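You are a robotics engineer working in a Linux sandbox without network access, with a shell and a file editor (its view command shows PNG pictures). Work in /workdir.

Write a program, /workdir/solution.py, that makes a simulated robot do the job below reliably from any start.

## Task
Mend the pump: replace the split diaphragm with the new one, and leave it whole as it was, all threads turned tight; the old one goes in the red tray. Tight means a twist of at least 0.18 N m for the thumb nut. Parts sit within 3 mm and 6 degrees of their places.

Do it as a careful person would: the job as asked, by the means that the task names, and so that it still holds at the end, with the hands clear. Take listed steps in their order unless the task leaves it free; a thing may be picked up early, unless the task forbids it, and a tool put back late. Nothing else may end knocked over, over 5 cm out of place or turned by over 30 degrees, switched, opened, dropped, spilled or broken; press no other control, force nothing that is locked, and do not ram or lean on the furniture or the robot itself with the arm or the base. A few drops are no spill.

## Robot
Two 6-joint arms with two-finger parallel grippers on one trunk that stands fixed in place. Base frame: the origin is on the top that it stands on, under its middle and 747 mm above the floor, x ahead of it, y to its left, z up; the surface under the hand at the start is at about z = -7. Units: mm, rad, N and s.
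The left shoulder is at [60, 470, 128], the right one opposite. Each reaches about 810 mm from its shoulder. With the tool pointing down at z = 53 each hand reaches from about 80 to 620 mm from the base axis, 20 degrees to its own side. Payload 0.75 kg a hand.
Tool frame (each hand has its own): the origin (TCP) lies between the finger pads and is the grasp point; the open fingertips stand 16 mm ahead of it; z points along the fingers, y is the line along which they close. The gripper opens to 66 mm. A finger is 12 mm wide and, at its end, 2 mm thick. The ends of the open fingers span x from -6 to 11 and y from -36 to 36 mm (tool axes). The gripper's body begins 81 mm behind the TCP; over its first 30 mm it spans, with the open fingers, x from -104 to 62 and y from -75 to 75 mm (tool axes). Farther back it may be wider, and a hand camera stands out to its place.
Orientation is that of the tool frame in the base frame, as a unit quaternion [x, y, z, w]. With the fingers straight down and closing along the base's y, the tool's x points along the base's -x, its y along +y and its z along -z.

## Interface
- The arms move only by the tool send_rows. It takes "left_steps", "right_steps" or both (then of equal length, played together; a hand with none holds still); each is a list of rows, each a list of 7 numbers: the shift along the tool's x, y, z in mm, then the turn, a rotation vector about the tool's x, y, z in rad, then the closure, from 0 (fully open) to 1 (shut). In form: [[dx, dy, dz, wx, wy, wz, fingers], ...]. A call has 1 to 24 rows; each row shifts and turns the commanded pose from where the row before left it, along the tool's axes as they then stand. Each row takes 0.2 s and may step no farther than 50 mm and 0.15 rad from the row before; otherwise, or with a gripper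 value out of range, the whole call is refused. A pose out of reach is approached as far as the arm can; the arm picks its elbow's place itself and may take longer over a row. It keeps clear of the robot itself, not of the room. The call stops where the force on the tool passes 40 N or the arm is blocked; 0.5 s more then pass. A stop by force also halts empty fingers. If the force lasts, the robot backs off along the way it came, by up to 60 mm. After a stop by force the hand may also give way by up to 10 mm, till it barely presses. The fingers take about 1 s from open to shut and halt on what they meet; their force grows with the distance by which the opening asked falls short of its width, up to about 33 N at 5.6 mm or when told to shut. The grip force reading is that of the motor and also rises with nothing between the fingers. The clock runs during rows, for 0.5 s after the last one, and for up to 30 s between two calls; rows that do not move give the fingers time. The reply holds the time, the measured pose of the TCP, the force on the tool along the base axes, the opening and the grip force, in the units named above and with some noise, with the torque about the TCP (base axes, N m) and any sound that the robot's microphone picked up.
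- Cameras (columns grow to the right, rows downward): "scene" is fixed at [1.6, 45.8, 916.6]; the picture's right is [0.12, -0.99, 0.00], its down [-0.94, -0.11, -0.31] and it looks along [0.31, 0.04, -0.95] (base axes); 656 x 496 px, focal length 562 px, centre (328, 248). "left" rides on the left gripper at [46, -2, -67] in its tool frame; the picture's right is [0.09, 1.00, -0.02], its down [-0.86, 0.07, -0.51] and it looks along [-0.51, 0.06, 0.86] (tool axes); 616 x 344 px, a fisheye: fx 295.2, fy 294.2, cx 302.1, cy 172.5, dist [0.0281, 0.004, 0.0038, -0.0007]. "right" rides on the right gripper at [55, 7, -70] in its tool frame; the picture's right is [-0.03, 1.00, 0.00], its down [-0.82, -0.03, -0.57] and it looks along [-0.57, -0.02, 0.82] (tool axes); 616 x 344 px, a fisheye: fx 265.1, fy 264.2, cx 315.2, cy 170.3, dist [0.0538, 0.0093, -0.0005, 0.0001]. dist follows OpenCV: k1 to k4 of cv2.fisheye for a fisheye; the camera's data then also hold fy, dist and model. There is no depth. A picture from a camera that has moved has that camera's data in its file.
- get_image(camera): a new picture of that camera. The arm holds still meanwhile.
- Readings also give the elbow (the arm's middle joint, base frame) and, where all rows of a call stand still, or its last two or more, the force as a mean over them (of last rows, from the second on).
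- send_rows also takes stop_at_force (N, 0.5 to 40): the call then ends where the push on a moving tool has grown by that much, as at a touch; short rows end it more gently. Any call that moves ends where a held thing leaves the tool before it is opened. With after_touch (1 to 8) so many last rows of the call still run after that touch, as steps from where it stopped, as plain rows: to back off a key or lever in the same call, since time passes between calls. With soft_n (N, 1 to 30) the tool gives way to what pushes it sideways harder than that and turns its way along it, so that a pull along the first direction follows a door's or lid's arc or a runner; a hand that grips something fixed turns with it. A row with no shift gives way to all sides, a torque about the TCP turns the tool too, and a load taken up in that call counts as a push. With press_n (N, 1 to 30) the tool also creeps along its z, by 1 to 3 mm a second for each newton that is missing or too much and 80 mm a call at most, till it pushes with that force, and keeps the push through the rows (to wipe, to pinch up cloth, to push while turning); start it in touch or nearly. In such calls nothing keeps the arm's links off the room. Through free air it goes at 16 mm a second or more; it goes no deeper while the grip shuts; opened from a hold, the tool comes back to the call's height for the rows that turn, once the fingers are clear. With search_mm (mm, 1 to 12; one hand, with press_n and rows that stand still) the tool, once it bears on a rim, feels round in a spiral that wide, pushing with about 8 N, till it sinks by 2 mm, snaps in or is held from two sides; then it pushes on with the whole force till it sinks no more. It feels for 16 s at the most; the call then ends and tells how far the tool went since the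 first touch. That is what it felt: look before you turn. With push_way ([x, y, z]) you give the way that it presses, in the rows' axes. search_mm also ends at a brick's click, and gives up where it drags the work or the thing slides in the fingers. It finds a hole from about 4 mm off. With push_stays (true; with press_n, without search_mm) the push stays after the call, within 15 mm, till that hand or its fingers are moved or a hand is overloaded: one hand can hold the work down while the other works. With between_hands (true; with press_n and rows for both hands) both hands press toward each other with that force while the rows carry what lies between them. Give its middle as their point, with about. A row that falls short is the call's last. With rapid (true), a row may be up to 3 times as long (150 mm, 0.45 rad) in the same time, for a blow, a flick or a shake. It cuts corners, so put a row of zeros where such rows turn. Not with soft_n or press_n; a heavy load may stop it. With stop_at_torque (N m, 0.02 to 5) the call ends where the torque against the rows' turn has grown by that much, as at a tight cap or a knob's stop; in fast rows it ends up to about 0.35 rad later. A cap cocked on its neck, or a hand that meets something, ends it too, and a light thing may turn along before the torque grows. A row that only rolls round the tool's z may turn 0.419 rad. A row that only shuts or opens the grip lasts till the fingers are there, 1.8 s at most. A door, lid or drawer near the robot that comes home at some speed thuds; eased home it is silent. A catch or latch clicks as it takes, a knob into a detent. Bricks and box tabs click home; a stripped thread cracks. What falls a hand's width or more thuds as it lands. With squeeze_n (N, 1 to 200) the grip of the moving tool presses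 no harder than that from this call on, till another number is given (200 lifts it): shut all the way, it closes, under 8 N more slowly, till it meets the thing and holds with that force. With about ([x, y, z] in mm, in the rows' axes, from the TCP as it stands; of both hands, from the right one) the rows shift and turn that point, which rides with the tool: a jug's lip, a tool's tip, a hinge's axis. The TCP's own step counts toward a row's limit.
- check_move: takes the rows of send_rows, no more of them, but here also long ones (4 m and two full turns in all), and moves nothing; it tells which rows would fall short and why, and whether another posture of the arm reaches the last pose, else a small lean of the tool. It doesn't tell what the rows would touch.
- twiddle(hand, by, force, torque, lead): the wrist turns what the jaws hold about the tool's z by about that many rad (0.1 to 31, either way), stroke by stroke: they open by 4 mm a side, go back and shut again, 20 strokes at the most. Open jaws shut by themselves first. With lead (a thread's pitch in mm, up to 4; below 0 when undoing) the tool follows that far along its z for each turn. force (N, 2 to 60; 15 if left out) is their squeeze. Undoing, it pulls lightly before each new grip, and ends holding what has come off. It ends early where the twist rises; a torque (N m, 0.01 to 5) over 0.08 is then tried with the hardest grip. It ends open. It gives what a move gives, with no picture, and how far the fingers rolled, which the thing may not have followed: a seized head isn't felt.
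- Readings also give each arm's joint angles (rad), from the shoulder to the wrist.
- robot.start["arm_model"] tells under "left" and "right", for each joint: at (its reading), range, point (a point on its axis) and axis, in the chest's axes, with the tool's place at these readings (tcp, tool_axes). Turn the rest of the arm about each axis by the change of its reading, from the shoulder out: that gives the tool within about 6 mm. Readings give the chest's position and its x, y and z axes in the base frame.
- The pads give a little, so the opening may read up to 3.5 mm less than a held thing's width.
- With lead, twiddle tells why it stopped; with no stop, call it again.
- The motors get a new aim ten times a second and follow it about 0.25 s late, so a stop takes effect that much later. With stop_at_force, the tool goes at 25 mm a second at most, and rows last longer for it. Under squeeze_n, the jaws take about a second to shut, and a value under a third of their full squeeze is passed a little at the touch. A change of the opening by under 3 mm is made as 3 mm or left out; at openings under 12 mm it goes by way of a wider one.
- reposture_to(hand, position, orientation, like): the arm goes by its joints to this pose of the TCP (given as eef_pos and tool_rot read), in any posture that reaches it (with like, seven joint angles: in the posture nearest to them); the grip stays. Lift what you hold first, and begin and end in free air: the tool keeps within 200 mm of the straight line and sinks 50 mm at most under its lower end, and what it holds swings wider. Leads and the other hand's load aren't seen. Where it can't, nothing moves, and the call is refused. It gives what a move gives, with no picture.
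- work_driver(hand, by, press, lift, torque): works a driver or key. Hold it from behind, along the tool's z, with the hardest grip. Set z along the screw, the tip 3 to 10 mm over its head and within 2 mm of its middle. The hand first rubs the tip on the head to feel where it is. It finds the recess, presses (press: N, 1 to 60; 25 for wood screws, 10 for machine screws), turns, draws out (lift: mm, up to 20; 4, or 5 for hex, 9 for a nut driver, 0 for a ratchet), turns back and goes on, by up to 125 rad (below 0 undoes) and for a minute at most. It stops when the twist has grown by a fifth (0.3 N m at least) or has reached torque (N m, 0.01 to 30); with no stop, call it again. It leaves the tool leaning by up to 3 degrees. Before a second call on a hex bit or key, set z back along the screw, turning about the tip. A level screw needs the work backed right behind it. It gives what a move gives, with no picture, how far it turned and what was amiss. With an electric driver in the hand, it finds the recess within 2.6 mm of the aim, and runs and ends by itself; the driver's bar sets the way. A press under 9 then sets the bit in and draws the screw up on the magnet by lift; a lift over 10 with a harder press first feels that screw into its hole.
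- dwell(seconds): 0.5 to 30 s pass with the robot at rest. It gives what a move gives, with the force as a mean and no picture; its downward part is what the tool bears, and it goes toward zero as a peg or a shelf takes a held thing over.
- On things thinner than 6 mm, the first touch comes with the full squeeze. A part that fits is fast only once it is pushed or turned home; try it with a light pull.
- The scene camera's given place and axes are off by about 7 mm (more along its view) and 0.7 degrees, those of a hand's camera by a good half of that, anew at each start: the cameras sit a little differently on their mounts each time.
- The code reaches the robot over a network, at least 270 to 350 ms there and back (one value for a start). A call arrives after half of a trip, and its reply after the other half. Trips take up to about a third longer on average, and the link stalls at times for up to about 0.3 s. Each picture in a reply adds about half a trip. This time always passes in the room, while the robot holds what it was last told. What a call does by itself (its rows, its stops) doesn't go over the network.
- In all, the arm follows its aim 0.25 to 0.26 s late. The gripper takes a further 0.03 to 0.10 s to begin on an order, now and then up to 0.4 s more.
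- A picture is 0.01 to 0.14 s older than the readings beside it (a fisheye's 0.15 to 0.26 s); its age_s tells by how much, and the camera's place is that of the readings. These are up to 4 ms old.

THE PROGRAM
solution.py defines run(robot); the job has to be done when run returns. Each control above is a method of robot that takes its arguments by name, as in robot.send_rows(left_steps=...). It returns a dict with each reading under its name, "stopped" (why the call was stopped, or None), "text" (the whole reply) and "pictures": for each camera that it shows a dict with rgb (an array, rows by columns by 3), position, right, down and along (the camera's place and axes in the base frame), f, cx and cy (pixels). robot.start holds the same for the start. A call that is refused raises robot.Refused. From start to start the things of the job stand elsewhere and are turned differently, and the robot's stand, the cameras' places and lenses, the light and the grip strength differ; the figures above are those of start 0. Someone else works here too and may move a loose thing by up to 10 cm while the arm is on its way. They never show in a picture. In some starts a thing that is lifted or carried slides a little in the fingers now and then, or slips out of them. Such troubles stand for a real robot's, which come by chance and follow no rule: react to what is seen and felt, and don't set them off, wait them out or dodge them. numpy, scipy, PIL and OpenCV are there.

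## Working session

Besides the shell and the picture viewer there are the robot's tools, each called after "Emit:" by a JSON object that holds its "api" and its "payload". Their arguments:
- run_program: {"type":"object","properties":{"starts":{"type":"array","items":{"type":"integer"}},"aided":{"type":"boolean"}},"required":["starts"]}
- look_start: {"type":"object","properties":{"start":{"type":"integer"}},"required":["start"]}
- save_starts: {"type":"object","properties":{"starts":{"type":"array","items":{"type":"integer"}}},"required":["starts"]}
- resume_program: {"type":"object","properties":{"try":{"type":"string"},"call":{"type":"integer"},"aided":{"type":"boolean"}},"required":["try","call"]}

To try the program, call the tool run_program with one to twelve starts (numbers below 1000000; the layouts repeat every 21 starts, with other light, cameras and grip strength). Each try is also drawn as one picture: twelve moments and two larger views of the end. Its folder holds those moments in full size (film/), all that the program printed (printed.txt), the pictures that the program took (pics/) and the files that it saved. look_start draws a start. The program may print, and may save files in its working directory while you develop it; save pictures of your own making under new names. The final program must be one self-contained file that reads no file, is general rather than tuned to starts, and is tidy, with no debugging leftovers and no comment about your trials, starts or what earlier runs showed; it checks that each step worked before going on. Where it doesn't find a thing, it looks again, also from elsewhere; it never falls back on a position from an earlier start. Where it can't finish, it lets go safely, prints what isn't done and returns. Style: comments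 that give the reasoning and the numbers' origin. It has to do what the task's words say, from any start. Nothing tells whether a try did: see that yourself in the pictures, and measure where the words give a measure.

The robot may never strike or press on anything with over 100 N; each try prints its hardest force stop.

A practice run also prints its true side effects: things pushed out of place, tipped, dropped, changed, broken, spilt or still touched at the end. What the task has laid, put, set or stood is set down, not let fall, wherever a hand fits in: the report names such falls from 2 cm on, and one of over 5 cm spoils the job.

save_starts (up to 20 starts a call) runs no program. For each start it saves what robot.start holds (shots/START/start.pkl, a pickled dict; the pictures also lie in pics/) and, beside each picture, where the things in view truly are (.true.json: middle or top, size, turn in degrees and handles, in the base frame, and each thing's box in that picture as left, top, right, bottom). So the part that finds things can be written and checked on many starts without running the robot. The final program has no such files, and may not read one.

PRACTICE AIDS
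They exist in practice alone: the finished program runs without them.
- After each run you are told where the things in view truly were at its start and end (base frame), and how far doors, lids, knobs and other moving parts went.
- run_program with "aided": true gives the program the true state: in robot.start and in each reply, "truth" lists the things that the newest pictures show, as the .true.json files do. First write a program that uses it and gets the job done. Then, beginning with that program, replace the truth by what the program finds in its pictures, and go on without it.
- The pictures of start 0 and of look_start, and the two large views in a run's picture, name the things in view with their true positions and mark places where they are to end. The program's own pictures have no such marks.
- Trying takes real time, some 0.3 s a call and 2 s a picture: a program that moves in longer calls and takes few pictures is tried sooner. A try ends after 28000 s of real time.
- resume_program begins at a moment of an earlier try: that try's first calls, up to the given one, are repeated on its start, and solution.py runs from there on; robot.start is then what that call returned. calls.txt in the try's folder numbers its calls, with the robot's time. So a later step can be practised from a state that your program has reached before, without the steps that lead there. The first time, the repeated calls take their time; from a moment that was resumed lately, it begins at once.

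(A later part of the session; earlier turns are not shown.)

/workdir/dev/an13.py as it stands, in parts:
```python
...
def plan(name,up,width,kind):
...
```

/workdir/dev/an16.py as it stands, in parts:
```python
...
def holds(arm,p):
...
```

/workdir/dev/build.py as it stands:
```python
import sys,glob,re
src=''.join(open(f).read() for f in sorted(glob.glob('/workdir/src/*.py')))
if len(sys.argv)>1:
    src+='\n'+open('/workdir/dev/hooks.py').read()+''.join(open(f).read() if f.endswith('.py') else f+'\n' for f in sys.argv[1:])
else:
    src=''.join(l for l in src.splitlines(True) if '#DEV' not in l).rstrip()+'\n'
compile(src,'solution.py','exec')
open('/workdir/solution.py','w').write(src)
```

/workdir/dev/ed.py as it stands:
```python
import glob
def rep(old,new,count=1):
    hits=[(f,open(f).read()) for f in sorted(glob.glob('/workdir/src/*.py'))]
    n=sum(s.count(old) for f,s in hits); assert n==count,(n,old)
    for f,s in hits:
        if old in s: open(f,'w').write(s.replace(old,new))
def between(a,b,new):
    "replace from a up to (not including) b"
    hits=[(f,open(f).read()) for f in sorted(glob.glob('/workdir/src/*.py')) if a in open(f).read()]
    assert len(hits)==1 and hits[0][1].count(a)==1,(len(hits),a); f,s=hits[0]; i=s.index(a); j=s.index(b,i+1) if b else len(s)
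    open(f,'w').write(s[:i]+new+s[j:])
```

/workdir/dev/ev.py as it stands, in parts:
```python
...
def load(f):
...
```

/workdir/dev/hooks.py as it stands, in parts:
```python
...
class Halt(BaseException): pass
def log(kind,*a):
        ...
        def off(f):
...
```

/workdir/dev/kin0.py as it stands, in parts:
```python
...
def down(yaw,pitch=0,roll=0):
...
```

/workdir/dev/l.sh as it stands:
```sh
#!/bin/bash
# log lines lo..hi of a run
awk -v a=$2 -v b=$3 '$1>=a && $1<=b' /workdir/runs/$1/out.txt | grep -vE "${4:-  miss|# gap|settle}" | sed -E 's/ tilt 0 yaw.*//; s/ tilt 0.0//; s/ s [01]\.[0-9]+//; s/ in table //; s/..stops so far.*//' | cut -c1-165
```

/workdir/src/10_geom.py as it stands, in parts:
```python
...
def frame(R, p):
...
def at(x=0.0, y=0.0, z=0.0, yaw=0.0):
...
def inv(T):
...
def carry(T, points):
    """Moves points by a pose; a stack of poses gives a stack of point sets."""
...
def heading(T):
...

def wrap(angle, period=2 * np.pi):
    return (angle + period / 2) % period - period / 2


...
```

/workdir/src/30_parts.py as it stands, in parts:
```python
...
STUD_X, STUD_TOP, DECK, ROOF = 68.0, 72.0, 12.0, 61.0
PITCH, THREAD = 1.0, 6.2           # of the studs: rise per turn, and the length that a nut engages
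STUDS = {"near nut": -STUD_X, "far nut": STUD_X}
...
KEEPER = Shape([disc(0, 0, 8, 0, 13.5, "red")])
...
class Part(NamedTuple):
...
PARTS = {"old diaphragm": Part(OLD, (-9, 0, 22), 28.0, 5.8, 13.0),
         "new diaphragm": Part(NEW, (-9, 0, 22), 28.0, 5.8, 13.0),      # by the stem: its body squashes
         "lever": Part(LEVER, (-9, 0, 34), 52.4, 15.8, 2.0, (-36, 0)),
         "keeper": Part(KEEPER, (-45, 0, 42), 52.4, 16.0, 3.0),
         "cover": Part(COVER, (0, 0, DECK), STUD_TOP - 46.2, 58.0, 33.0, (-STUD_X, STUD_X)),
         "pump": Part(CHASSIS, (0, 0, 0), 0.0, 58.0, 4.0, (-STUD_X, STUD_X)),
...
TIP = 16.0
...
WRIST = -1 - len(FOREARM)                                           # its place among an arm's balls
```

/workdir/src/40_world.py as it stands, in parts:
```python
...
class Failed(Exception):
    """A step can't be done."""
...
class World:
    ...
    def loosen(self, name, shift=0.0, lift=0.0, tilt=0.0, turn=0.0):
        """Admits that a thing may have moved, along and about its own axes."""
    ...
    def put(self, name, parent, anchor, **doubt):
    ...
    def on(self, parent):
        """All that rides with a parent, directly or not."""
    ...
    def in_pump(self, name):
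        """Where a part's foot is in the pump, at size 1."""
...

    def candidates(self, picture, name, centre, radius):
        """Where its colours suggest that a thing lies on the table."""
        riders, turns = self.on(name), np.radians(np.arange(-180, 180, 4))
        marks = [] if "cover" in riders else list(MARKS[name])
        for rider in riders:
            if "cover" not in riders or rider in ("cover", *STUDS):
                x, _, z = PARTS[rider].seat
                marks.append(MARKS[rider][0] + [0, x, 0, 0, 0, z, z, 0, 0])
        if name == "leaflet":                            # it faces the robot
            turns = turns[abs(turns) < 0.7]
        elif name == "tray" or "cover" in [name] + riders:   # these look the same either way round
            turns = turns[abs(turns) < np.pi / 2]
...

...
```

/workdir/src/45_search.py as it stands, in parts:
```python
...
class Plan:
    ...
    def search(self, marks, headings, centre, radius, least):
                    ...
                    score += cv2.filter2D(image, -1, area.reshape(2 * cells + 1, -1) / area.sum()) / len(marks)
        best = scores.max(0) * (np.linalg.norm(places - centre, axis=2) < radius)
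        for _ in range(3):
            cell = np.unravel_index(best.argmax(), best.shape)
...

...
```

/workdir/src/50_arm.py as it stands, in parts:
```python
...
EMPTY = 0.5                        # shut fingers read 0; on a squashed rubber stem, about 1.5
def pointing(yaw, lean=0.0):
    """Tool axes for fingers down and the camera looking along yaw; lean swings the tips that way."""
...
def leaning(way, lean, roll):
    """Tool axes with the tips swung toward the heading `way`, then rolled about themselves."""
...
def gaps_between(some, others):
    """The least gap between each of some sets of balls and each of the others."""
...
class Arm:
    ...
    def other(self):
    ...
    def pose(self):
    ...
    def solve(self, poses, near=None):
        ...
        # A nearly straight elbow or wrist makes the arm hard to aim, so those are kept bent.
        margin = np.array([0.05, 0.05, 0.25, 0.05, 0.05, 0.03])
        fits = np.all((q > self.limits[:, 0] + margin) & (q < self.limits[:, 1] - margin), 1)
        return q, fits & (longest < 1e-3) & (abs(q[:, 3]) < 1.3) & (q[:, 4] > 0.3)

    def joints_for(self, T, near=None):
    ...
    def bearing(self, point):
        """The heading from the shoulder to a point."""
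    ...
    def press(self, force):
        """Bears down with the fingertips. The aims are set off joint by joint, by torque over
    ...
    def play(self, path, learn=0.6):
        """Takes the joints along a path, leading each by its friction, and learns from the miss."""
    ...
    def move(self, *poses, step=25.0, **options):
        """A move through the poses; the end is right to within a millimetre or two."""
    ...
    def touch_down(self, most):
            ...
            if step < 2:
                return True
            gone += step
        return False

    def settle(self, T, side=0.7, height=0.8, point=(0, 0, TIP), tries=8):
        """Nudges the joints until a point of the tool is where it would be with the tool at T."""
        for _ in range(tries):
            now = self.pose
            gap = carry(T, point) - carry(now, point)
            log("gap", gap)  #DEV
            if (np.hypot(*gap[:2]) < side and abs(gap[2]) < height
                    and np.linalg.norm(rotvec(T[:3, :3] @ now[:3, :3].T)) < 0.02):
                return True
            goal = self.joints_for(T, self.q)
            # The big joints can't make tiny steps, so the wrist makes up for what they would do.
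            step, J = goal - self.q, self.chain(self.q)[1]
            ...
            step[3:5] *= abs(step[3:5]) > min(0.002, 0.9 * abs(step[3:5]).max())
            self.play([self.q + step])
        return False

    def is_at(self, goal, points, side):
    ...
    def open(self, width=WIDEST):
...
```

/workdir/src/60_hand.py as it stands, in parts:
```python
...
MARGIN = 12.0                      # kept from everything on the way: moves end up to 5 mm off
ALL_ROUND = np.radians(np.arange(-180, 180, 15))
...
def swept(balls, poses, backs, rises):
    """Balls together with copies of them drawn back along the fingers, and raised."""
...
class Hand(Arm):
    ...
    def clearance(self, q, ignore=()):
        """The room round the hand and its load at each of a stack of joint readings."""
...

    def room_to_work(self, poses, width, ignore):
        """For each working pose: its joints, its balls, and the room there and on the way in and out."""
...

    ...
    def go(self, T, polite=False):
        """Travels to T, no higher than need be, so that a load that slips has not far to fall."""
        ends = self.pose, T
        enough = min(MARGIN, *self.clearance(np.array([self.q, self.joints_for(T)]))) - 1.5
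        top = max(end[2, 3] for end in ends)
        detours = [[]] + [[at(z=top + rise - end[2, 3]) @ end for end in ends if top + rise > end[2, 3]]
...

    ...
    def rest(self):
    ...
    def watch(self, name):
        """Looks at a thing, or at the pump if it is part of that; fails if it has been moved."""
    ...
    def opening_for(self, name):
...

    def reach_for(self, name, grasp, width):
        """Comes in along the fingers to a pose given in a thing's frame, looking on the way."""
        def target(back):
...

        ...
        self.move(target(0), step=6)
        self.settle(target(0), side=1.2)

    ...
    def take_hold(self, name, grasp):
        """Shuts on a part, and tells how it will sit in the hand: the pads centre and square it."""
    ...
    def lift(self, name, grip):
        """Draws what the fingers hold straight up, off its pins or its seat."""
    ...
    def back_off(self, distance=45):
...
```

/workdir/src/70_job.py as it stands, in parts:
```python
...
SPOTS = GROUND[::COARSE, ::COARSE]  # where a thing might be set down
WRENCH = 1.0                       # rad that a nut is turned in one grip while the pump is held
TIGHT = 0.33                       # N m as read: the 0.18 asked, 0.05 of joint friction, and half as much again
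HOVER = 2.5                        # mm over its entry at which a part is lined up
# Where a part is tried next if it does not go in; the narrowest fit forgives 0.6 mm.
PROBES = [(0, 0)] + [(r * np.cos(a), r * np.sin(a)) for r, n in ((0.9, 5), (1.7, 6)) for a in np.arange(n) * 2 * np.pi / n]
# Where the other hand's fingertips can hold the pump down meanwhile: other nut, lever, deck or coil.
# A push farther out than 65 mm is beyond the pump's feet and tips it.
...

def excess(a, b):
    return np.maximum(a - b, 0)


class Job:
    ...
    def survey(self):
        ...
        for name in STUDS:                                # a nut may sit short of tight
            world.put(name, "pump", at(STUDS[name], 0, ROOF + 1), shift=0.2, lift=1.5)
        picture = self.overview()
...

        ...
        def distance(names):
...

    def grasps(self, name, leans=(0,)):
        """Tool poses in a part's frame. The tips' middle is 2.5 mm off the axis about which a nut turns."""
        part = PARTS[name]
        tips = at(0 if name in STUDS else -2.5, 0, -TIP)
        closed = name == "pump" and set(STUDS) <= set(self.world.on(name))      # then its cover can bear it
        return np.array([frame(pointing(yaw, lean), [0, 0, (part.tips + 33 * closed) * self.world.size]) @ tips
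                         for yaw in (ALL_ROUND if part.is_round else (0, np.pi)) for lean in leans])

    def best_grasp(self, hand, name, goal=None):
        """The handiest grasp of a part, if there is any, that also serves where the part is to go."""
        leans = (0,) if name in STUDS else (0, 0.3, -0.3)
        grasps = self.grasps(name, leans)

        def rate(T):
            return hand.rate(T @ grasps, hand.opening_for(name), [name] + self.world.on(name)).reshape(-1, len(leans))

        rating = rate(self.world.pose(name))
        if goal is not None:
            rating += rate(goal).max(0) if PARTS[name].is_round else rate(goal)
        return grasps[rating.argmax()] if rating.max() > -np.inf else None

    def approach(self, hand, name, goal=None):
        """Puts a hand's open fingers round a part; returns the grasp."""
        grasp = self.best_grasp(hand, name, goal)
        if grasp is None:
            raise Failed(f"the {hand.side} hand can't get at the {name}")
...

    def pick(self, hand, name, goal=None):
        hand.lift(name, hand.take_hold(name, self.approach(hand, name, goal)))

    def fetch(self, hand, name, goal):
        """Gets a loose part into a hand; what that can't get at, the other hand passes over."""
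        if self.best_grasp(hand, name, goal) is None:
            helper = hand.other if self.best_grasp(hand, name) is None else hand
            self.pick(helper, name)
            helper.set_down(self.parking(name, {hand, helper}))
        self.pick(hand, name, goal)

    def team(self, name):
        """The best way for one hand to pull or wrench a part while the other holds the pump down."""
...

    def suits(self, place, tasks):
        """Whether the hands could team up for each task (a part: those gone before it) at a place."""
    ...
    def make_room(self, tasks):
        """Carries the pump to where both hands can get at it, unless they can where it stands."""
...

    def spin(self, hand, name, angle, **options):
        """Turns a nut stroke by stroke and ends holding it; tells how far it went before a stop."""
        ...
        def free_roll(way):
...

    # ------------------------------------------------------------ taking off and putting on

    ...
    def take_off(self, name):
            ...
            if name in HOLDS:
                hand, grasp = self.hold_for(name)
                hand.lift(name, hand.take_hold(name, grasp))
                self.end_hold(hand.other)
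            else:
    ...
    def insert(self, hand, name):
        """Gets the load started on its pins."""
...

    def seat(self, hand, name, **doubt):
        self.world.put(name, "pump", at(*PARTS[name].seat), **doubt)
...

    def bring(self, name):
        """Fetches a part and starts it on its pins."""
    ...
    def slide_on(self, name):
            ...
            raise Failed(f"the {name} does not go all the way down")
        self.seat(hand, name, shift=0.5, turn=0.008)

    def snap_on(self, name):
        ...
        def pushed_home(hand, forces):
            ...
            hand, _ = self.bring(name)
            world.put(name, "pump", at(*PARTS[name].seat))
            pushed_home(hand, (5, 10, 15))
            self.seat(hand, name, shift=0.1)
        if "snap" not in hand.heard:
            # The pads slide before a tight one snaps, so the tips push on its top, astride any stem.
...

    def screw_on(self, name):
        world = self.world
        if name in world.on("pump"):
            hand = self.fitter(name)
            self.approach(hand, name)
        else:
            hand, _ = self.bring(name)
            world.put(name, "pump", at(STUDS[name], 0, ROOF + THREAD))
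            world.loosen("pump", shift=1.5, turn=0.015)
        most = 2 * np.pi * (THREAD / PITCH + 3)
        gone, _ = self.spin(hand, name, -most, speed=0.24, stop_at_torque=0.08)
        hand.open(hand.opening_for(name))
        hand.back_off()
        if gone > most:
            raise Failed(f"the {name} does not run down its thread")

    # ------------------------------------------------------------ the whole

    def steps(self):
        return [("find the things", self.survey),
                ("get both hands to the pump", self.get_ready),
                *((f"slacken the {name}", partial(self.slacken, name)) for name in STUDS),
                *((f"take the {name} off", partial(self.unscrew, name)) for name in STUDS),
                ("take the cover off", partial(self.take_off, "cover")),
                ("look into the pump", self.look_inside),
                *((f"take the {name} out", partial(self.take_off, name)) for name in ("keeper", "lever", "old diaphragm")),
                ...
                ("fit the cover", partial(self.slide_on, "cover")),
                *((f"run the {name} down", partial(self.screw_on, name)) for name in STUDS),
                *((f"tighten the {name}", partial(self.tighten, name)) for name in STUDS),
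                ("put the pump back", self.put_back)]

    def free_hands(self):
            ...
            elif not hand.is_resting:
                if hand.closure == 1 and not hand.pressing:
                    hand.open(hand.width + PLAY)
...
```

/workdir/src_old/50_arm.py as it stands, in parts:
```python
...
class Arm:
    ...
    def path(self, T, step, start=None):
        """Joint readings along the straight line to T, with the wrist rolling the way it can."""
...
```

```bash
cd /workdir && ls runs/042_start22 runs/042_start22/film && bash dev/l.sh 042_start22 123 196 | cut -c1-140 | head -120
```

```text
runs/042_start22:
calls.txt
ck_0.pkl
ck_1.pkl
ck_10.pkl
ck_11.pkl
ck_12.pkl
ck_13.pkl
ck_14.pkl
ck_15.pkl
ck_16.pkl
ck_17.pkl
ck_18.pkl
ck_19.pkl
ck_2.pkl
ck_20.pkl
ck_3.pkl
ck_4.pkl
ck_5.pkl
ck_6.pkl
ck_7.pkl
ck_8.pkl
ck_9.pkl
film
film.png
log.pkl
out.txt
ov
pics
printed.txt
solution.py

runs/042_start22/film:
00_0s.png
01_47s.png
02_104s.png
03_161s.png
04_256s.png
05_392s.png
06_594s.png
07_723s.png
08_872s.png
09_1073s.png
10_1323s.png
11_1600s.png
123 265.5s l move<back_off 8 [125.8  98.8 143.7] F [ 0.6 -1.7 -2.1] Mz 0.03 w 0.0  
123 ## STEP 4 take the near nut off t 265.5 cpu 32
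124 271.2s r go<rest 24 [ 373.1 -496.1  225.2] F [9.  0.5 3.2] Mz -0.02 w 40.5  
125 273.3s r go<rest 6 [ 258.9 -582.6  222.9] F [ 4.  -2.6  0.6] Mz 0.0 w 40.5  
126 275.2s l open<reach_for 2 [125.2  98.8 143.7] F [-1.2  1.6 -4.6] Mz -0.01 w 40.1  
127 280.1s l go<reach_for 20 [142.6  99.6 154.3] F [ 0.1  3.1 -2.1] Mz -0.03 w 40.1  
128    see near nut 0.89 |u| 0.6 at [144.6 100.5  58.6] yaw -19.6 in pump [-67.4   0.1  61.5] | err [ 2.6 -1.5  1.1]
128    see far nut nan |u| 0.6 at [270.2  55.9  59.2] yaw -19.6 in pump [68.3  0.1 62. ] | err [ 2.2 -2.1  0.6]
128    see cover 0.88 |u| 0.8 at [206.8  78.   10. ] yaw -19.8 in pump [ 0.  0. 12.] | err [ 2.8 -2.   1.3]
129 283.0s l move<reach_for 7 [145.1  99.  105. ] F [ 0.8 -1.4  1.6] Mz 0.02 w 40.1  
130    see near nut 0.85 |u| 0.2 at [144.5 100.5  58.6] yaw -19.8 in pump [-67.4   0.1  61.5] | err [ 2.5 -1.5  1. ]
130    see far nut nan |u| 0.2 at [269.9  55.3  59.1] yaw -19.8 in pump [68.3  0.1 62. ] | err [ 1.9 -2.7  0.5]
130    see cover 0.76 |u| 1.1 at [206.8  77.9  10. ] yaw -19.9 in pump [ 0.  0. 12.] | err [ 2.8 -2.1  1.3]
131 285.9s l move<reach_for 7 [144.3 100.4  78.1] F [-0.6  2.5 -0.2] Mz -0.01 w 40.1  
132 287.3s l open<spin 2 [144.1 100.4  78.1] F [-0.6  4.   0.2] Mz 0.0 w 40.1  
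133 289.6s l roll<spin 7 [144.1 100.1  77.7] F [-0.1  1.2  0.7] Mz 0.01 w 40.1  
134    see near nut 0.91 |u| 2.0 at [144.2 100.2  58.1] yaw -19.9 in pump [-67.7  -0.2  61.1] | err [ 2.2 -1.8  0.5]
134    see far nut nan |u| 2.0 at [270.   55.   58.9] yaw -19.9 in pump [68.3  0.1 62. ] | err [ 2.  -3.   0.3]
134    see cover 0.90 |u| 3.2 at [206.6  77.8   9.8] yaw -19.8 in pump [ 0.  0. 12.] | err [ 2.6 -2.2  1.1]
135 291.9s l open<pinch 2 [144.1 100.5  77.6] F [-0.5  2.1  1.9] Mz 0.05 w 23.0  
136 295.6s l roll<spin 14 [144.4 100.4  78. ] F [-0.8  1.8  5.6] Mz -0.06 w 23.0  
136 # spin 5.48 None
137 297.5s l open<spin 2 [144.3 100.4  78. ] F [ 1.5 -2.7  1.1] Mz 0.0 w 40.9  
138 301.4s l roll<spin 14 [143.9 100.8  77.8] F [-0.9  5.2  0. ] Mz 0.0 w 40.9  
139    see near nut 0.87 |u| 0.9 at [144.2  99.8  59.2] yaw -19.7 in pump [-68.   -0.   62.3] | err [ 2.2 -2.2  1.6]
139    see far nut nan |u| 0.9 at [270.4  54.8  58.9] yaw -19.7 in pump [68.3  0.1 62. ] | err [ 2.4 -3.2  0.3]
139    see cover 0.96 |u| 3.3 at [206.3  77.7   9.8] yaw -19.3 in pump [ 0.  0. 12.] | err [ 2.3 -2.3  1.1]
141 305.2s l open<pinch 2 [142.9 100.5  78.5] F [-1.   3.5  0.1] Mz -0.03 w 23.4  
142 308.9s l roll<spin 14 [143.8 101.3  79.6] F [-0.2  6.2  8.7] Mz -0.01 w 23.4  
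142 # spin 10.97 None
143 310.6s l open<spin 2 [143.4 101.1  79.6] F [-0.4  5.8 -0.3] Mz -0.02 w 40.3  
144 314.3s l roll<spin 14 [142.5  99.4  80.2] F [-1.2  3.9 -0.3] Mz -0.02 w 40.3  
145    see near nut 0.95 |u| 0.7 at [143.8 100.6  60.4] yaw -19.5 in pump [-68.    0.   63.5] | err [ 2.8 -2.4  1.8]
145    see far nut nan |u| 0.7 at [270.   55.9  58.9] yaw -19.5 in pump [68.3  0.1 62. ] | err [ 3.  -2.1  0.3]
145    see cover 0.95 |u| 4.0 at [205.6  78.2   9.8] yaw -19.4 in pump [ 0.  0. 12.] | err [ 1.6 -1.8  1.1]
147 318.1s l open<pinch 2 [142.9 100.4  78.9] F [0.2 0.1 1.9] Mz 0.04 w 23.0  
148 321.9s l roll<spin 14 [143.3 100.3  80.1] F [-1.4  3.2  6.7] Mz -0.07 w 23.0  
148 # spin 16.46 None
149 323.8s l open<spin 2 [143.3 100.3  80.1] F [ 0.3 -2.3  0.6] Mz -0.03 w 41.0  
150 327.5s l roll<spin 14 [142.9 100.2  80.1] F [-0.2  3.2  0. ] Mz 0.0 w 41.0  
151    see near nut 0.91 |u| 0.8 at [143.2  99.8  61.1] yaw -19.3 in pump [-68.   -0.   64.2] | err [ 2.2 -2.2  1.5]
151    see far nut nan |u| 0.8 at [269.6  55.7  58.9] yaw -19.3 in pump [68.3  0.1 62. ] | err [ 2.6 -3.3  0.3]
151    see cover 0.96 |u| 4.1 at [205.3  77.9   9.8] yaw -18.9 in pump [ 0.  0. 12.] | err [ 2.3 -2.1  1.1]
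153 331.5s l open<pinch 2 [142.7  99.   80.2] F [-1.6  5.9 -0.2] Mz -0.06 w 23.4  
154 335.3s l roll<spin 14 [142.3  98.7  80.9] F [-0.5  3.9  2.1] Mz -0.02 w 23.4  
154 # spin 21.95 None
155 336.8s l open<spin 2 [142.4  98.6  80.9] F [-0.1  3.7  1.3] Mz -0.01 w 40.3  
156 340.4s l roll<spin 14 [142.   98.2  80.9] F [-0.7  3.7  0.9] Mz -0.01 w 40.3  
157    see near nut 0.93 |u| 1.1 at [142.4  98.1  61.8] yaw -18.6 in pump [-68.   -0.   64.9] | err [ 2.4 -2.9  1.2]
157    see far nut nan |u| 1.1 at [269.4  55.6  58.9] yaw -18.6 in pump [68.3  0.1 62. ] | err [ 2.4 -3.4  0.3]
157    see cover 0.97 |u| 4.4 at [204.6  76.5   9.8] yaw -18.4 in pump [ 0.  0. 12.] | err [ 2.6 -2.5  1.1]
158 342.9s l open<pinch 2 [142.7  97.5  80.8] F [-0.9 -0.6  0.6] Mz -0.02 w 23.0  
159 346.6s l roll<spin 14 [141.8  97.1  81.1] F [-1.3  4.9  0. ] Mz -0.02 w 22.8  
159 # spin 27.44 None
160 348.9s l open<spin 2 [141.8  97.1  81.1] F [ 0.8 -1.6  1.4] Mz -0.01 w 40.9  
161 352.7s l roll<spin 14 [141.9  96.6  80.9] F [-0.8  1.2  0.4] Mz 0.0 w 40.9  
162    see near nut 0.91 |u| 0.7 at [141.8  97.5  62.8] yaw -18.4 in pump [-68.   0.  66.] | err [ 1.8 -2.5  1.3]
162    see far nut nan |u| 0.7 at [268.9  55.2  58.9] yaw -18.4 in pump [68.3  0.1 62. ] | err [ 1.9 -3.8  0.3]
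162    see cover 0.97 |u| 4.5 at [204.2  76.7   9.8] yaw -17.8 in pump [ 0.  0. 12.] | err [ 2.2 -2.3  1.1]
164 356.6s l open<pinch 2 [141.   97.   81.4] F [0.5 0.4 1.7] Mz -0.02 w 23.4  
165 360.3s l roll<spin 14 [141.3  96.8  81.9] F [-0.1  0.6  5.4] Mz -0.02 w 23.4  
165 # spin 32.93 None
166 361.9s l open<spin 2 [140.9  96.4  81.9] F [ 0.4 -2.3  1.7] Mz -0.03 w 40.5  
167 365.7s l roll<spin 14 [140.7  96.8  81.9] F [0.2 0.2 0. ] Mz 0.01 w 40.5  
168    see near nut 0.96 |u| 1.2 at [141.2  95.9  63.2] yaw -17.5 in pump [-68.   -0.   66.4] | err [ 2.2 -2.1  1.6]
168    see far nut nan |u| 1.2 at [268.9  55.6  58.9] yaw -17.5 in pump [68.3  0.1 62. ] | err [ 2.9 -3.4  0.3]
168    see cover 0.95 |u| 4.5 at [203.8  76.1   9.8] yaw -17.0 in pump [ 0.  0. 12.] | err [ 1.8 -1.9  1.1]
169 368.1s l open<pinch 2 [140.8  96.6  81.8] F [ 0.2 -1.8  2.1] Mz -0.02 w 22.8  
170 371.9s l roll<spin 14 [141.   96.5  81.9] F [ 1.   3.8 -0.1] Mz -0.04 w 22.6  
170 # spin 38.42 None
171 373.3s l open<spin 2 [141.2  96.   82. ] F [1.1 0.5 1.8] Mz 0.03 w 40.7  
172 377.0s l roll<spin 14 [141.   96.2  82. ] F [-0.7  2.   0.3] Mz -0.04 w 40.7  
173    see near nut 0.95 |u| 1.4 at [141.   96.   63.2] yaw -17.2 in pump [-68.    0.   66.4] | err [ 2.  -2.   1.7]
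173    see far nut nan |u| 1.4 at [268.9  56.5  58.9] yaw -17.2 in pump [68.3  0.1 62. ] | err [ 2.9 -2.5  0.3]
173    see cover 0.96 |u| 4.0 at [203.7  76.1   9.8] yaw -17.0 in pump [ 0.  0. 12.] | err [ 1.7 -1.9  1.1]
176 382.4s l open<pinch 2 [140.4  96.1  83.2] F [-0.2 -0.5 -0.2] Mz -0.03 w 23.4  
177 386.2s l roll<spin 14 [140.5  96.1  83.2] F [ 0.6  0.2 -0.8] Mz -0.04 w 23.4  
177 # spin 43.9 None
178 387.6s l open<spin 2 [139.6  96.   83.2] F [ 0.   2.3 -3.7] Mz 0.01 w 40.5  
179 391.3s l roll<spin 14 [139.4  95.7  83.3] F [-0.1 -3.  -1.3] Mz 0.04 w 40.5  
180    see near nut 0.85 |u| 1.2 at [140.3  95.3  63.4] yaw -17.0 in pump [-68.   -0.   66.5] | err [ 2.3 -1.7  1.8]
180    see far nut nan |u| 1.2 at [268.3  56.2  58.9] yaw -17.0 in pump [68.3  0.1 62. ] | err [ 2.3 -2.8  0.3]
180    see cover 0.96 |u| 4.1 at [203.2  75.7   9.8] yaw -16.6 in pump [ 0.  0. 12.] | err [ 2.2 -2.3  1.1]
181 393.7s l open<pinch 2 [140.   95.9  83.3] F [0.9 1.1 0.4] Mz 0.02 w 22.8  
182 397.4s l roll<spin 14 [140.2  96.5  83.4] F [ 0.6  0.2 -0.6] Mz -0.01 w 22.8  
182 # spin 49.38 None
183 399.6s l move<lift 7 [139.6  96.9  95.6] F [-0.3 -1.5 -4.1] Mz -0.05 w 22.8  
184 401.1s l move<draw_clear 3 [140.   97.   98.1] F [ 0.6 -3.  -3.7] Mz 0.03 w 22.8  
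185    see near nut 0.98 |u| 1.3 at [139.5  95.9  77.9] yaw 80.4 tilt 0.1 in left [ 1.1 -0.  19.9] | err [ 1.5 -2.1  1.4]
187 408.4s l go<set_down 24 [ 46.  159.8  55.2] F [ 0.4 -0.8  2.7] Mz 0.06 w 22.8  
188 409.7s l go<set_down 2 [ 45.7 160.7  53.8] F [-0.2  1.2 -0.3] Mz -0.04 w 22.8  
189    see near nut 0.95 |u| 0.6 at [ 46.1 161.3  33.5] yaw -89.8 tilt 0.4 in left [ 1. -0. 20.] | err [ 3.1 -0.7  0.9] tilt 1 yaw -75.0
190 412.7s l move<set_down 7 [ 43.4 160.3  23.2] F [-0.4 -1.6  1.4] Mz -0.05 w 22.8  
191 414.6s l sink<touch_down 5 [ 43.6 161.4  18.3] F [ 0.1  1.2 -0.2] Mz -0.05 w 22.8  
192 416.5s l sink<touch_down 5 [ 43.6 161.1  18. ] F [-0.7  1.4 11.4] Mz 0.05 w 22.8  
193 418.4s l press<set_down 5 [ 44. 161.  18.] F [ 0.6  1.2 -2.4] Mz 0.01 w 22.8  
194 419.9s l open<set_down 2 [ 44.5 161.   18.1] F [ 0.7  0.6 -1.5] Mz -0.01 w 40.9  
195 422.2s l move<back_off 7 [ 44.3 160.9  61.6] F [ 0.1 -2.7 -4.1] Mz 0.0 w 40.9  
196    see near nut 0.97 |u| 0.2 at [ 44.2 162.   -1.8] yaw -90.1 | err [ 3.2 -1.   1.6]
196 ## STEP 5 take the far nut off t 422.2 cpu 34
```

View /workdir/start0/pics/000_scene.png

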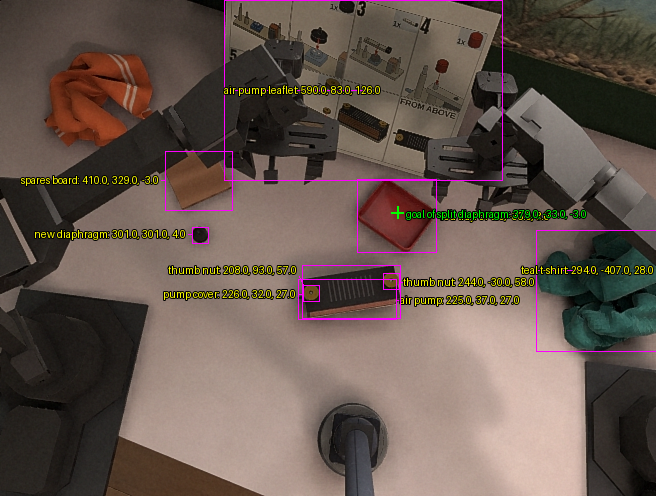

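```bash
cd /workdir && cp -r src /tmp/src_042 && mkdir -p bak && cp -r src bak/src_042 && cat > /tmp/e.py <<'EOF'
import sys; sys.path.insert(0,'/workdir/dev')
from ed import *
# ---- B
rep('"keeper": Part(KEEPER, (-45, 0, 42), 52.4, 16.0, 3.0),','"keeper": Part(KEEPER, (-45, 0, 42), 52.4, 16.0, 6.0),         # well above the lever, which is as wide')
# ---- F
rep("margin = np.array([0.05, 0.05, 0.25, 0.05, 0.05, 0.03])","margin = np.array([0.05, 0.05, 0.05, 0.05, 0.05, 0.03])")
rep("& (abs(q[:, 3]) < 1.3) & (q[:, 4] > 0.3)","& (q[:, 2] > 0.55) & (abs(q[:, 3]) < 1.3) & (q[:, 4] > 0.3)")
# ---- C
rep('''        for _ in range(tries):
            now = self.pose
            gap = carry(T, point) - carry(now, point)
            log("gap", gap)  #DEV
''','''        for nudges in range(tries):
            now = self.pose
            gap = carry(T, point) - carry(now, point)
            log("gap", gap)  #DEV
            if nudges > 1 and np.linalg.norm(gap) > 4:    # a free joint's jump is half of that
                raise Failed(f"something is in the way of the {self.side} hand")
''')
rep("def settle(self, T, side=0.7, height=0.8, point=(0, 0, TIP), tries=8):","def settle(self, T, side, height=0.8, tries=6):")
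rep('''        """Nudges the joints until a point of the tool is where it would be with the tool at T."""
''','''        """Nudges the joints until the fingertips are where they would be with the tool at T."""
        point = (0, 0, TIP)
''')
rep('''                return True
            goal = self.joints_for(T, self.q)''','''                return
            goal = self.joints_for(T, self.q)''')
rep('''            self.play([self.q + step])
        return False
''','''            self.play([self.q + step])
''')
rep("def reach_for(self, name, grasp, width):","def reach_for(self, name, grasp, width, within=1.2):")
rep("self.settle(target(0), side=1.2)","self.settle(target(0), within, 0.7 * within)")
# ---- E
rep("        enough = min(MARGIN, *self.clearance(np.array([self.q, self.joints_for(T)]))) - 1.5\n",
"""        here, there = self.clearance(np.array([self.q, self.joints_for(T)]))
        enough = min(MARGIN, here, max(there, 4)) - 1.5
""")
# ---- G
rep("        best = scores.max(0) * (np.linalg.norm(places - centre, axis=2) < radius)\n",
"""        # At the map's rim any dark patch that it cuts off looks like a small thing.
        best = np.pad(scores.max(0)[12:-12, 12:-12], 12) * (np.linalg.norm(places - centre, axis=2) < radius)
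""")
# ---- A
between("WRENCH = 1.0 ","TIGHT = ","")
between("# Where the other hand's fingertips","def excess",'''# Where the other hand's fingertips can hold the pump down meanwhile: the other nut, the roof, the deck
# or the coil. Farther out than 62 mm a push is beyond the pump's feet and tips it, and on the lever
# it prises the keeper off.
HOLDS = {**{name: [(-np.sign(stud) * x, y, ROOF + z) for x, y, z in ((60, 0, 13), (56, 12, 0), (56, -12, 0), (42, 0, 0))]
            for name, stud in STUDS.items()},
         "keeper": [(-9, 22, DECK), (-9, -22, DECK), (20, 17, DECK), (20, -17, DECK), (44, 0, 48.9)],
         "old diaphragm": [(-34, 15, DECK), (-34, -15, DECK), (20, 0, DECK), (44, 0, 48.9)]}
HOLD_DOWN = 12.0                   # N; friction in the joints adds up to as much again


''')
between("    def grasps(self, name","    def approach(",'''    def grasps(self, name, leans=(0,)):
        """Tool poses in a part's frame, leaning about a point 4 mm up the pads. The tips' middle is
        2.5 mm off the tool's axis, about which a nut has to turn."""
        part = PARTS[name]
        tips = at(0 if name in STUDS else -2.5, 0, 4 - TIP)
        closed = name == "pump" and set(STUDS) <= set(self.world.on(name))      # then its cover can bear it
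        return np.array([frame(pointing(yaw, lean), [0, 0, (part.tips + 33 * closed) * self.world.size + 4]) @ tips
                         for yaw in (ALL_ROUND if part.is_round else (0, np.pi)) for lean in leans])

    def best_grasp(self, hand, name, goal=None):
        """The handiest grasp of a part, if there is any, that also serves where the part is to go."""
        leans = [0] if name in STUDS else [0, 0.3, -0.3]
        if goal is None and tilt_of(self.world.pose(name)) > 0.3:
            leans = np.outer([1, -1], np.arange(0, 2.9, 0.15)).ravel()
        grasps = self.grasps(name, leans)

        def rate(T):
            return hand.rate(T @ grasps, hand.opening_for(name), [name] + self.world.on(name)).reshape(-1, len(leans))

        rating = rate(self.world.pose(name)) - 60 * excess(np.abs(leans), STEEPEST)
        if goal is not None:
            rating += rate(goal).max(0) if PARTS[name].is_round else rate(goal)
        return grasps[rating.argmax()] if rating.max() > -np.inf else None

''')
between("    def approach(","    def fetch(",'''    def pick(self, hand, name, goal=None):
        grasp = self.best_grasp(hand, name, goal)
        if grasp is None:
            raise Failed(f"the {hand.side} hand can't get at the {name}")
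        hand.other.rest()
        hand.reach_for(name, grasp, hand.opening_for(name))
        hand.lift(name, hand.take_hold(name, grasp))

''')
between("    def team(","    def suits(",'''    def holds(self, hand, name):
        """The poses in which a hand can hold the pump down for work on a part, and its balls there."""
        world = self.world
        spots = carry(world.pose("pump"), np.array(HOLDS[name]) * world.size)
        poses = np.array([frame(leaning(hand.bearing(spot) + way, lean, roll), spot) @ at(-3, 0, -TIP)
                          for spot in spots[world.distance(spots, ["pump"] + world.on("pump")) < 2]
                          for way in np.arange(-2, 2.1, 0.4) for lean in (0.3, 0.55, 0.8) for roll in ALL_ROUND[::2]])
        _, balls, room = hand.room_to_work(poses, 0, ())
        return poses[room > 2], balls[room > 2]

    def team(self, name):
        """The best way for one hand to pull or turn a part while the other holds the pump down."""
        world, plans, is_nut = self.world, [], name in STUDS
        grasps = self.grasps(name, (0,) if is_nut else (0, 0.3, -0.3, 0.55, -0.55))
        poses = world.pose(name) @ grasps
        for worker in self.hands:
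            q, balls, room = worker.room_to_work(poses, worker.opening_for(name), [name])
            works, (holds, holding) = np.flatnonzero(room > 1.5), self.holds(worker.other, name)
            if not (len(works) and len(holds)):
                continue
            apart = np.zeros((len(grasps), len(holds)))
            apart[works] = gaps_between(balls[works], holding)
            lever = np.linalg.norm((holds @ at(z=TIP) - world.pose(name))[:, :2, 3], axis=1)
            for i in works:
                # Upright hands are best. A nut wants room for long strokes; a pull is best met close by.
                liking = -20 * (1 + holds[:, 2, 2]) - 50 * (1 + grasps[i, 2, 2]) + 2 * min(room[i], 5)
                if is_nut:
                    stroke = sum(np.where((apart < MARGIN + 6) & (roll > roll[i]), roll, np.pi).min(0)
                                 for roll in (q[:, 5:], -q[:, 5:]))
                    liking += 6 * stroke - 999 * (stroke < 1.5)
                else:
                    liking -= 0.15 * lever
                few = np.argsort(-np.minimum(apart[i], 50) - liking)[:50]
                gaps = gaps_between(swept(balls[[i]], poses[[i]], (35, 70), () if is_nut else (30, 60)),
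                                    swept(holding[few], holds[few], (50,), ()))[0]
                crossed = (holding[few, WRIST, 1] - balls[i, WRIST, 1]) * worker.pivots[0, 1] > 0
                merit = np.minimum(gaps, 25) + liking[few] - 999 * (gaps < 10) - 10 * crossed
                if merit.max() > -500:
                    plans.append((merit.max(), worker, grasps[i], inv(world.pose("pump")) @ holds[few[merit.argmax()]]))
                    plans[-1] += (gaps[merit.argmax()], stroke[few[merit.argmax()]] if is_nut else 0)  #DEV
        if not plans:
            return None
        b = max(plans, key=lambda plan: plan[0]); log("team", name, b[1].side, b[0], b[4], b[5], np.arccos(-b[2][2, 2]), np.arccos(-b[3][2, 2]), carry(b[3], [3, 0, TIP]))  #DEV
        return max(plans, key=lambda plan: plan[0])[1:4]

    def hold_for(self, name):
        """Holds the pump down, and puts the other hand's open fingers round a part."""
        self.make_room({name: ()})
        worker, grasp, hold = self.team(name)
        holder = worker.other
        worker.rest()
        holder.reach_for("pump", at(z=5) @ hold, 0, within=2.2)
        holder.move(self.world.pose("pump") @ at(z=-1) @ hold, step=2, learn=0)
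        holder.press(HOLD_DOWN)
        self.world.loosen("pump", shift=1.5, turn=0.015)
        worker.reach_for(name, grasp, worker.opening_for(name))
        return worker, grasp

    def end_hold(self, holder):
        holder.back_off(60)
        self.world.loosen("pump", shift=1.5, turn=0.015)

''')
between("    def spin(","    # ------------------------------------------------------------ taking off",'''    def strokes(self, hand, name, way):
        """Grips a nut again and again, the wrist wound back; yields the grip and the room to turn."""
        world, gone, unseen = self.world, 0.0, None
        while gone < 2 * np.pi * (THREAD / PITCH + 5):    # five turns to spare
            hand.open(hand.opening_for(name))
            hand.roll(-way * hand.free_roll(-way))
            stroke = hand.free_roll(way)
            if stroke < 0.7:
                raise Failed(f"there is no room to turn the {name}")
            if unseen is None or unseen > np.pi:
                world.thread(name, world.raised(name) + way * (unseen or 0) / (2 * np.pi) * PITCH, shift=0.3, lift=1.2)
                hand.watch(name)
                world.thread(name, world.raised(name))
                unseen = 0.0
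            grasp = at(yaw=heading(inv(hand.grip(name)))) @ self.grasps(name)[0]
            hand.settle(world.pose(name) @ grasp, 1.0, 1.2, tries=4)
            log("spin", gone, stroke, world.raised(name))  #DEV
            yield hand.take_hold(name, grasp), stroke
            gone, unseen = gone + stroke, unseen + stroke
        raise Failed(f"the {name} does not get to the end of its thread")

    def unscrew(self, hand, name):
        """Turns a nut off its thread, and a turn more, in which it just spins. Returns the grip."""
        to_go = None
        for grip, stroke in self.strokes(hand, name, 1):
            raised = self.world.raised(name)
            if to_go is None or raised < THREAD - 2:      # higher up, the picture can't tell if it is off
                to_go = 2 * np.pi * ((THREAD - raised) / PITCH + 1)
            hand.roll(stroke)
            to_go -= stroke
            if to_go < 0:
                return grip

    def tighten(self, hand, name):
        """Runs a nut down and pulls it tight in small steps. Returns the greatest twist."""
        twists = [0.0]
        for _, stroke in self.strokes(hand, name, -1):
            seated = len(twists) > 1
            while stroke > 0.1:
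                before = hand.q[5]
                reply = hand.roll(-0.1, speed=0.05) if seated else hand.roll(-stroke, speed=0.24, stop_at_torque=0.08)
                stroke -= max(abs(hand.q[5] - before), 0.1)
                seated = reply["stopped"] or hand.twist > 0.15
                if hand.twist > 0.15:
                    twists.append(hand.twist)
                if max(twists) >= TIGHT or len(twists) > 8:      # by then the fingers are slipping
                    return max(twists)
                if reply["stopped"]:                      # a stop ends the other hand's push too
                    hand.other.press(HOLD_DOWN)

''')
rep('''                hand, grasp = self.hold_for(name)
                hand.lift(name, hand.take_hold(name, grasp))
''','''                hand, grasp = self.hold_for(name)
                hand.lift(name, self.unscrew(hand, name) if name in STUDS else hand.take_hold(name, grasp))
''')
between("    def screw_on(","    # ------------------------------------------------------------ the whole",'''    def screw_on(self, name):
        world = self.world
        if name not in world.on("pump"):
            hand, _ = self.bring(name)
            world.thread(name, THREAD - 0.5)
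            hand.roll(-hand.free_roll(-1), speed=0.24)    # so that it can't be knocked off any more
            self.let_go(hand, name)
        hand, _ = self.hold_for(name)                     # or the nut would take the light pump round
        twist = self.tighten(hand, name)
        hand.open(hand.opening_for(name))
        hand.back_off()
        world.thread(name, 0.5, shift=0.3, lift=1.5)
        hand.watch(name)
        self.end_hold(hand.other)
        log("tight", twist, world.raised(name))  #DEV
        if twist < FIRM or world.raised(name) > 2:
            raise Failed(f"the {name} does not come tight")

''')
between("    def seat(self, hand","    def bring(",'''    def let_go(self, hand, name):
        self.world.loosen("pump", shift=1.5, turn=0.015)
        hand.press(0)
        hand.open(hand.opening_for(name))
        hand.back_off(60)

''')
rep("        self.seat(hand, name, shift=0.5, turn=0.008)\n","""        self.world.put(name, "pump", at(*PARTS[name].seat), shift=0.5, turn=0.008)
        self.let_go(hand, name)
""")
rep('''            world.put(name, "pump", at(*PARTS[name].seat))
            pushed_home(hand, (5, 10, 15))
            self.seat(hand, name, shift=0.1)
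''','''            world.put(name, "pump", at(*PARTS[name].seat), shift=0.1)
            pushed_home(hand, (5, 10, 15))
            self.let_go(hand, name)
''')
rep("TIGHT = 0.33                       # N m as read: the 0.18 asked, 0.05 of joint friction, and half as much again\n",
"""FIRM = 0.24                        # N m as read: the 0.18 asked, and up to 0.06 of friction in the wrist
TIGHT = 0.33                       # what is aimed at; the pads slip at about 0.4, which spares the thread
""")
rep('''                *((f"slacken the {name}", partial(self.slacken, name)) for name in STUDS),
                *((f"take the {name} off", partial(self.unscrew, name)) for name in STUDS),
                ("take the cover off", partial(self.take_off, "cover")),
''','''                *((f"take the {name} off", partial(self.take_off, name)) for name in (*STUDS, "cover")),
''')
rep('''                *((f"run the {name} down", partial(self.screw_on, name)) for name in STUDS),
                *((f"tighten the {name}", partial(self.tighten, name)) for name in STUDS),
''','''                *((f"screw the {name} tight", partial(self.screw_on, name)) for name in STUDS),
''')
rep('''    def candidates(self, picture, name, centre, radius):''','''    def raised(self, name):
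        """How far a nut stands above the cover."""
        return self.in_pump(name)[2] - ROOF

    def thread(self, name, raised, **doubt):
        self.put(name, "pump", at(STUDS[name], 0, ROOF + np.clip(raised, 0, THREAD)), **doubt)

    def candidates(self, picture, name, centre, radius):''')
rep('''world.put(name, "pump", at(STUDS[name], 0, ROOF + 1), shift=0.2, lift=1.5)''','''world.thread(name, 1, shift=0.2, lift=1.5)''')
rep('''    def room_to_work(self''','''    def free_roll(self, way):
        """How far the wrist can roll one way over the pump, within its range and clear of the rest."""
        angles = np.arange(0.1, 6.4, 0.1)
        q = self.q + way * angles[:, None] * self.rolling
        room = self.clearance(q, ["pump"] + self.world.on("pump"))
        free = (way * q @ self.rolling < self.limits[5, 1] - 0.25) & (room > min(MARGIN - 2, room[0] - 0.01))
        return angles[free.argmin()] - 0.1

    def room_to_work(self''')
rep('''def wrap(angle''','''def tilt_of(T):
    return np.arccos(np.clip(T[2, 2], -1, 1))


def wrap(angle''')
rep("if hand.closure == 1 and not hand.pressing:","if hand.closure == 1 and hand.width > EMPTY:")
EOF
python3 /tmp/e.py && python3 dev/build.py "MAXFAIL=5" && python3 - <<'EOF'
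import pickle
d=pickle.load(open('/workdir/shots/0/start.pkl','rb')); print(d['arm_model']['left']['range'])
EOF
bash dev/l.sh 042_start4 388 412 | cut -c1-150
```

```text
[[-3.05433, 3.05433], [-1.81514, 1.22173], [0.0, 0.0], [0.03491, 3.10669], [-3.05433, 3.05433], [-1.8326, 2.19911], [-3.05433, 3.05433]]
388 795.1s l go<set_down 13 [370.7 -91.9  80.5] F [-3.8  6.3 -3.8] Mz 0.06 w 5.1  
389    see old diaphragm 0.90 |u| 0.5 at [ 371.9 -101.    52.8] yaw 87.6 tilt 5.7 in left [-1.9  0.  29.3] | err [-5.7 -3.   1.3] tilt 6 yaw -107.0
390 798.6s l move<set_down 9 [373.7 -89.4  36.6] F [ 4.5 -6.3  2. ] Mz -0.01 w 5.1  
391 800.5s l sink<touch_down 5 [374.7 -89.7  33.9] F [-7.4 11.7 -1.2] Mz 0.02 w 5.1  
392 802.4s l sink<touch_down 5 [375.9 -90.2  29.6] F [-3.4  5.5  0.8] Mz -0.01 w 5.1  
393 804.2s l sink<touch_down 5 [378.6 -91.5  33.1] F [-5.7  9.6  1.2] Mz -0.04 w 5.1  
394 806.1s l press<set_down 5 [379.3 -94.4  45.9] F [-1.5  3.2  1.8] Mz -0.03 w 5.1  
395 807.5s l open<set_down 2 [379.7 -95.1  47.6] F [-2.   1.7  2. ] Mz 0.03 w 22.1  
396 809.8s l move<back_off 7 [379.1 -82.   97.3] F [-2.6  5.1 -4.1] Mz 0.01 w 22.1  
397    see old diaphragm 1.00 |u| 3.2 at [ 382.1 -105.1   -2.6] yaw 87.3 | err [-5.9 -2.1 -2. ]
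397 ## STEP 12 fit the new diaphragm t 809.8 cpu 53
398 811.7s l open<reach_for 2 [378.5 -80.7  97.1] F [-2.7  2.9 -3. ] Mz -0.01 w 22.1  
398 # FAILED the left hand finds no clear way
399 814.8s l move<back_off 8 [378.1 -61.  154.1] F [ 6.6 -9.3  1.3] Mz -0.08 w 22.1  
400 816.1s l open<reach_for 2 [378.2 -61.  154.1] F [ 5.9 -8.2 -0.1] Mz -0.07 w 22.1  
400 # FAILED the left hand finds no clear way
401 819.3s l move<back_off 8 [375.5 -40.9 208.4] F [  7.6 -11.7   4.4] Mz 0.03 w 22.1  
402 820.7s l open<reach_for 2 [375.5 -40.9 208.4] F [  7.6 -10.7   3.4] Mz 0.0 w 22.1  
403 826.4s l go<reach_for 24 [282.8  39.5 199.5] F [  6.2 -12.7   3.6] Mz 0.06 w 22.1  
404 832.0s l go<reach_for 24 [ 99.7 111.9 148.7] F [ -0.2 -10.4   1.2] Mz 0.1 w 22.1  
405 837.2s l go<reach_for 22 [-62.3  97.2  85.6] F [ 2.8  5.7 -0.2] Mz -0.04 w 22.1  
406    see new diaphragm 0.02 |u| 0.0 at [-40.   86.    0.1] yaw -90.0 
406    see new diaphragm 0.02 |u| 0.0 at [-40.   86.    0.1] yaw -90.0 
406 # search 0.2 [-16.  64.] -90.0
406    see new diaphragm 0.08 |u| 0.2 at [-16.   64.    0.1] yaw -90.0 
406 # FAILED the new diaphragm is not where it was
407 840.6s l move<back_off 8 [-82.5 102.7 136.5] F [-0.4 -2.1 -2.1] Mz -0.01 w 22.1  
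408 842.4s l open<find 2 [-82.2 102.5 136.7] F [-1.  -1.5 -3.6] Mz -0.07 w 65.6  
409 846.4s l go<views 15 [ -9.5 120.5 158.4] F [ 0.6 -1.1  2.1] Mz 0.02 w 65.6  
410    see new diaphragm 0.25 |u| 4.3 at [-40.   86.    0.1] yaw -90.0 
410    see new diaphragm 0.11 |u| 0.2 at [-40.   86.    0.1] yaw -90.0 
410 # search 0.24 [ 6. 70.] -90.0
410    see new diaphragm 0.13 |u| 0.7 at [ 6.  70.   0.1] yaw -90.0 
411 850.1s l go<views 11 [ 28.4  86.8 204.7] F [-1.4  3.5 -1.6] Mz 0.0 w 65.6  
412    see new diaphragm 0.03 |u| 0.3 at [-40.   86.    0.1] yaw -90.0 
412    see new diaphragm 0.03 |u| 0.4 at [-40.   86.    0.1] yaw -90.0 
412 # search 0.27 [ 8. 62.] -90.0
412    see new diaphragm 0.46 |u| 3.6 at [ 8.  62.   0.1] yaw -90.0 
```

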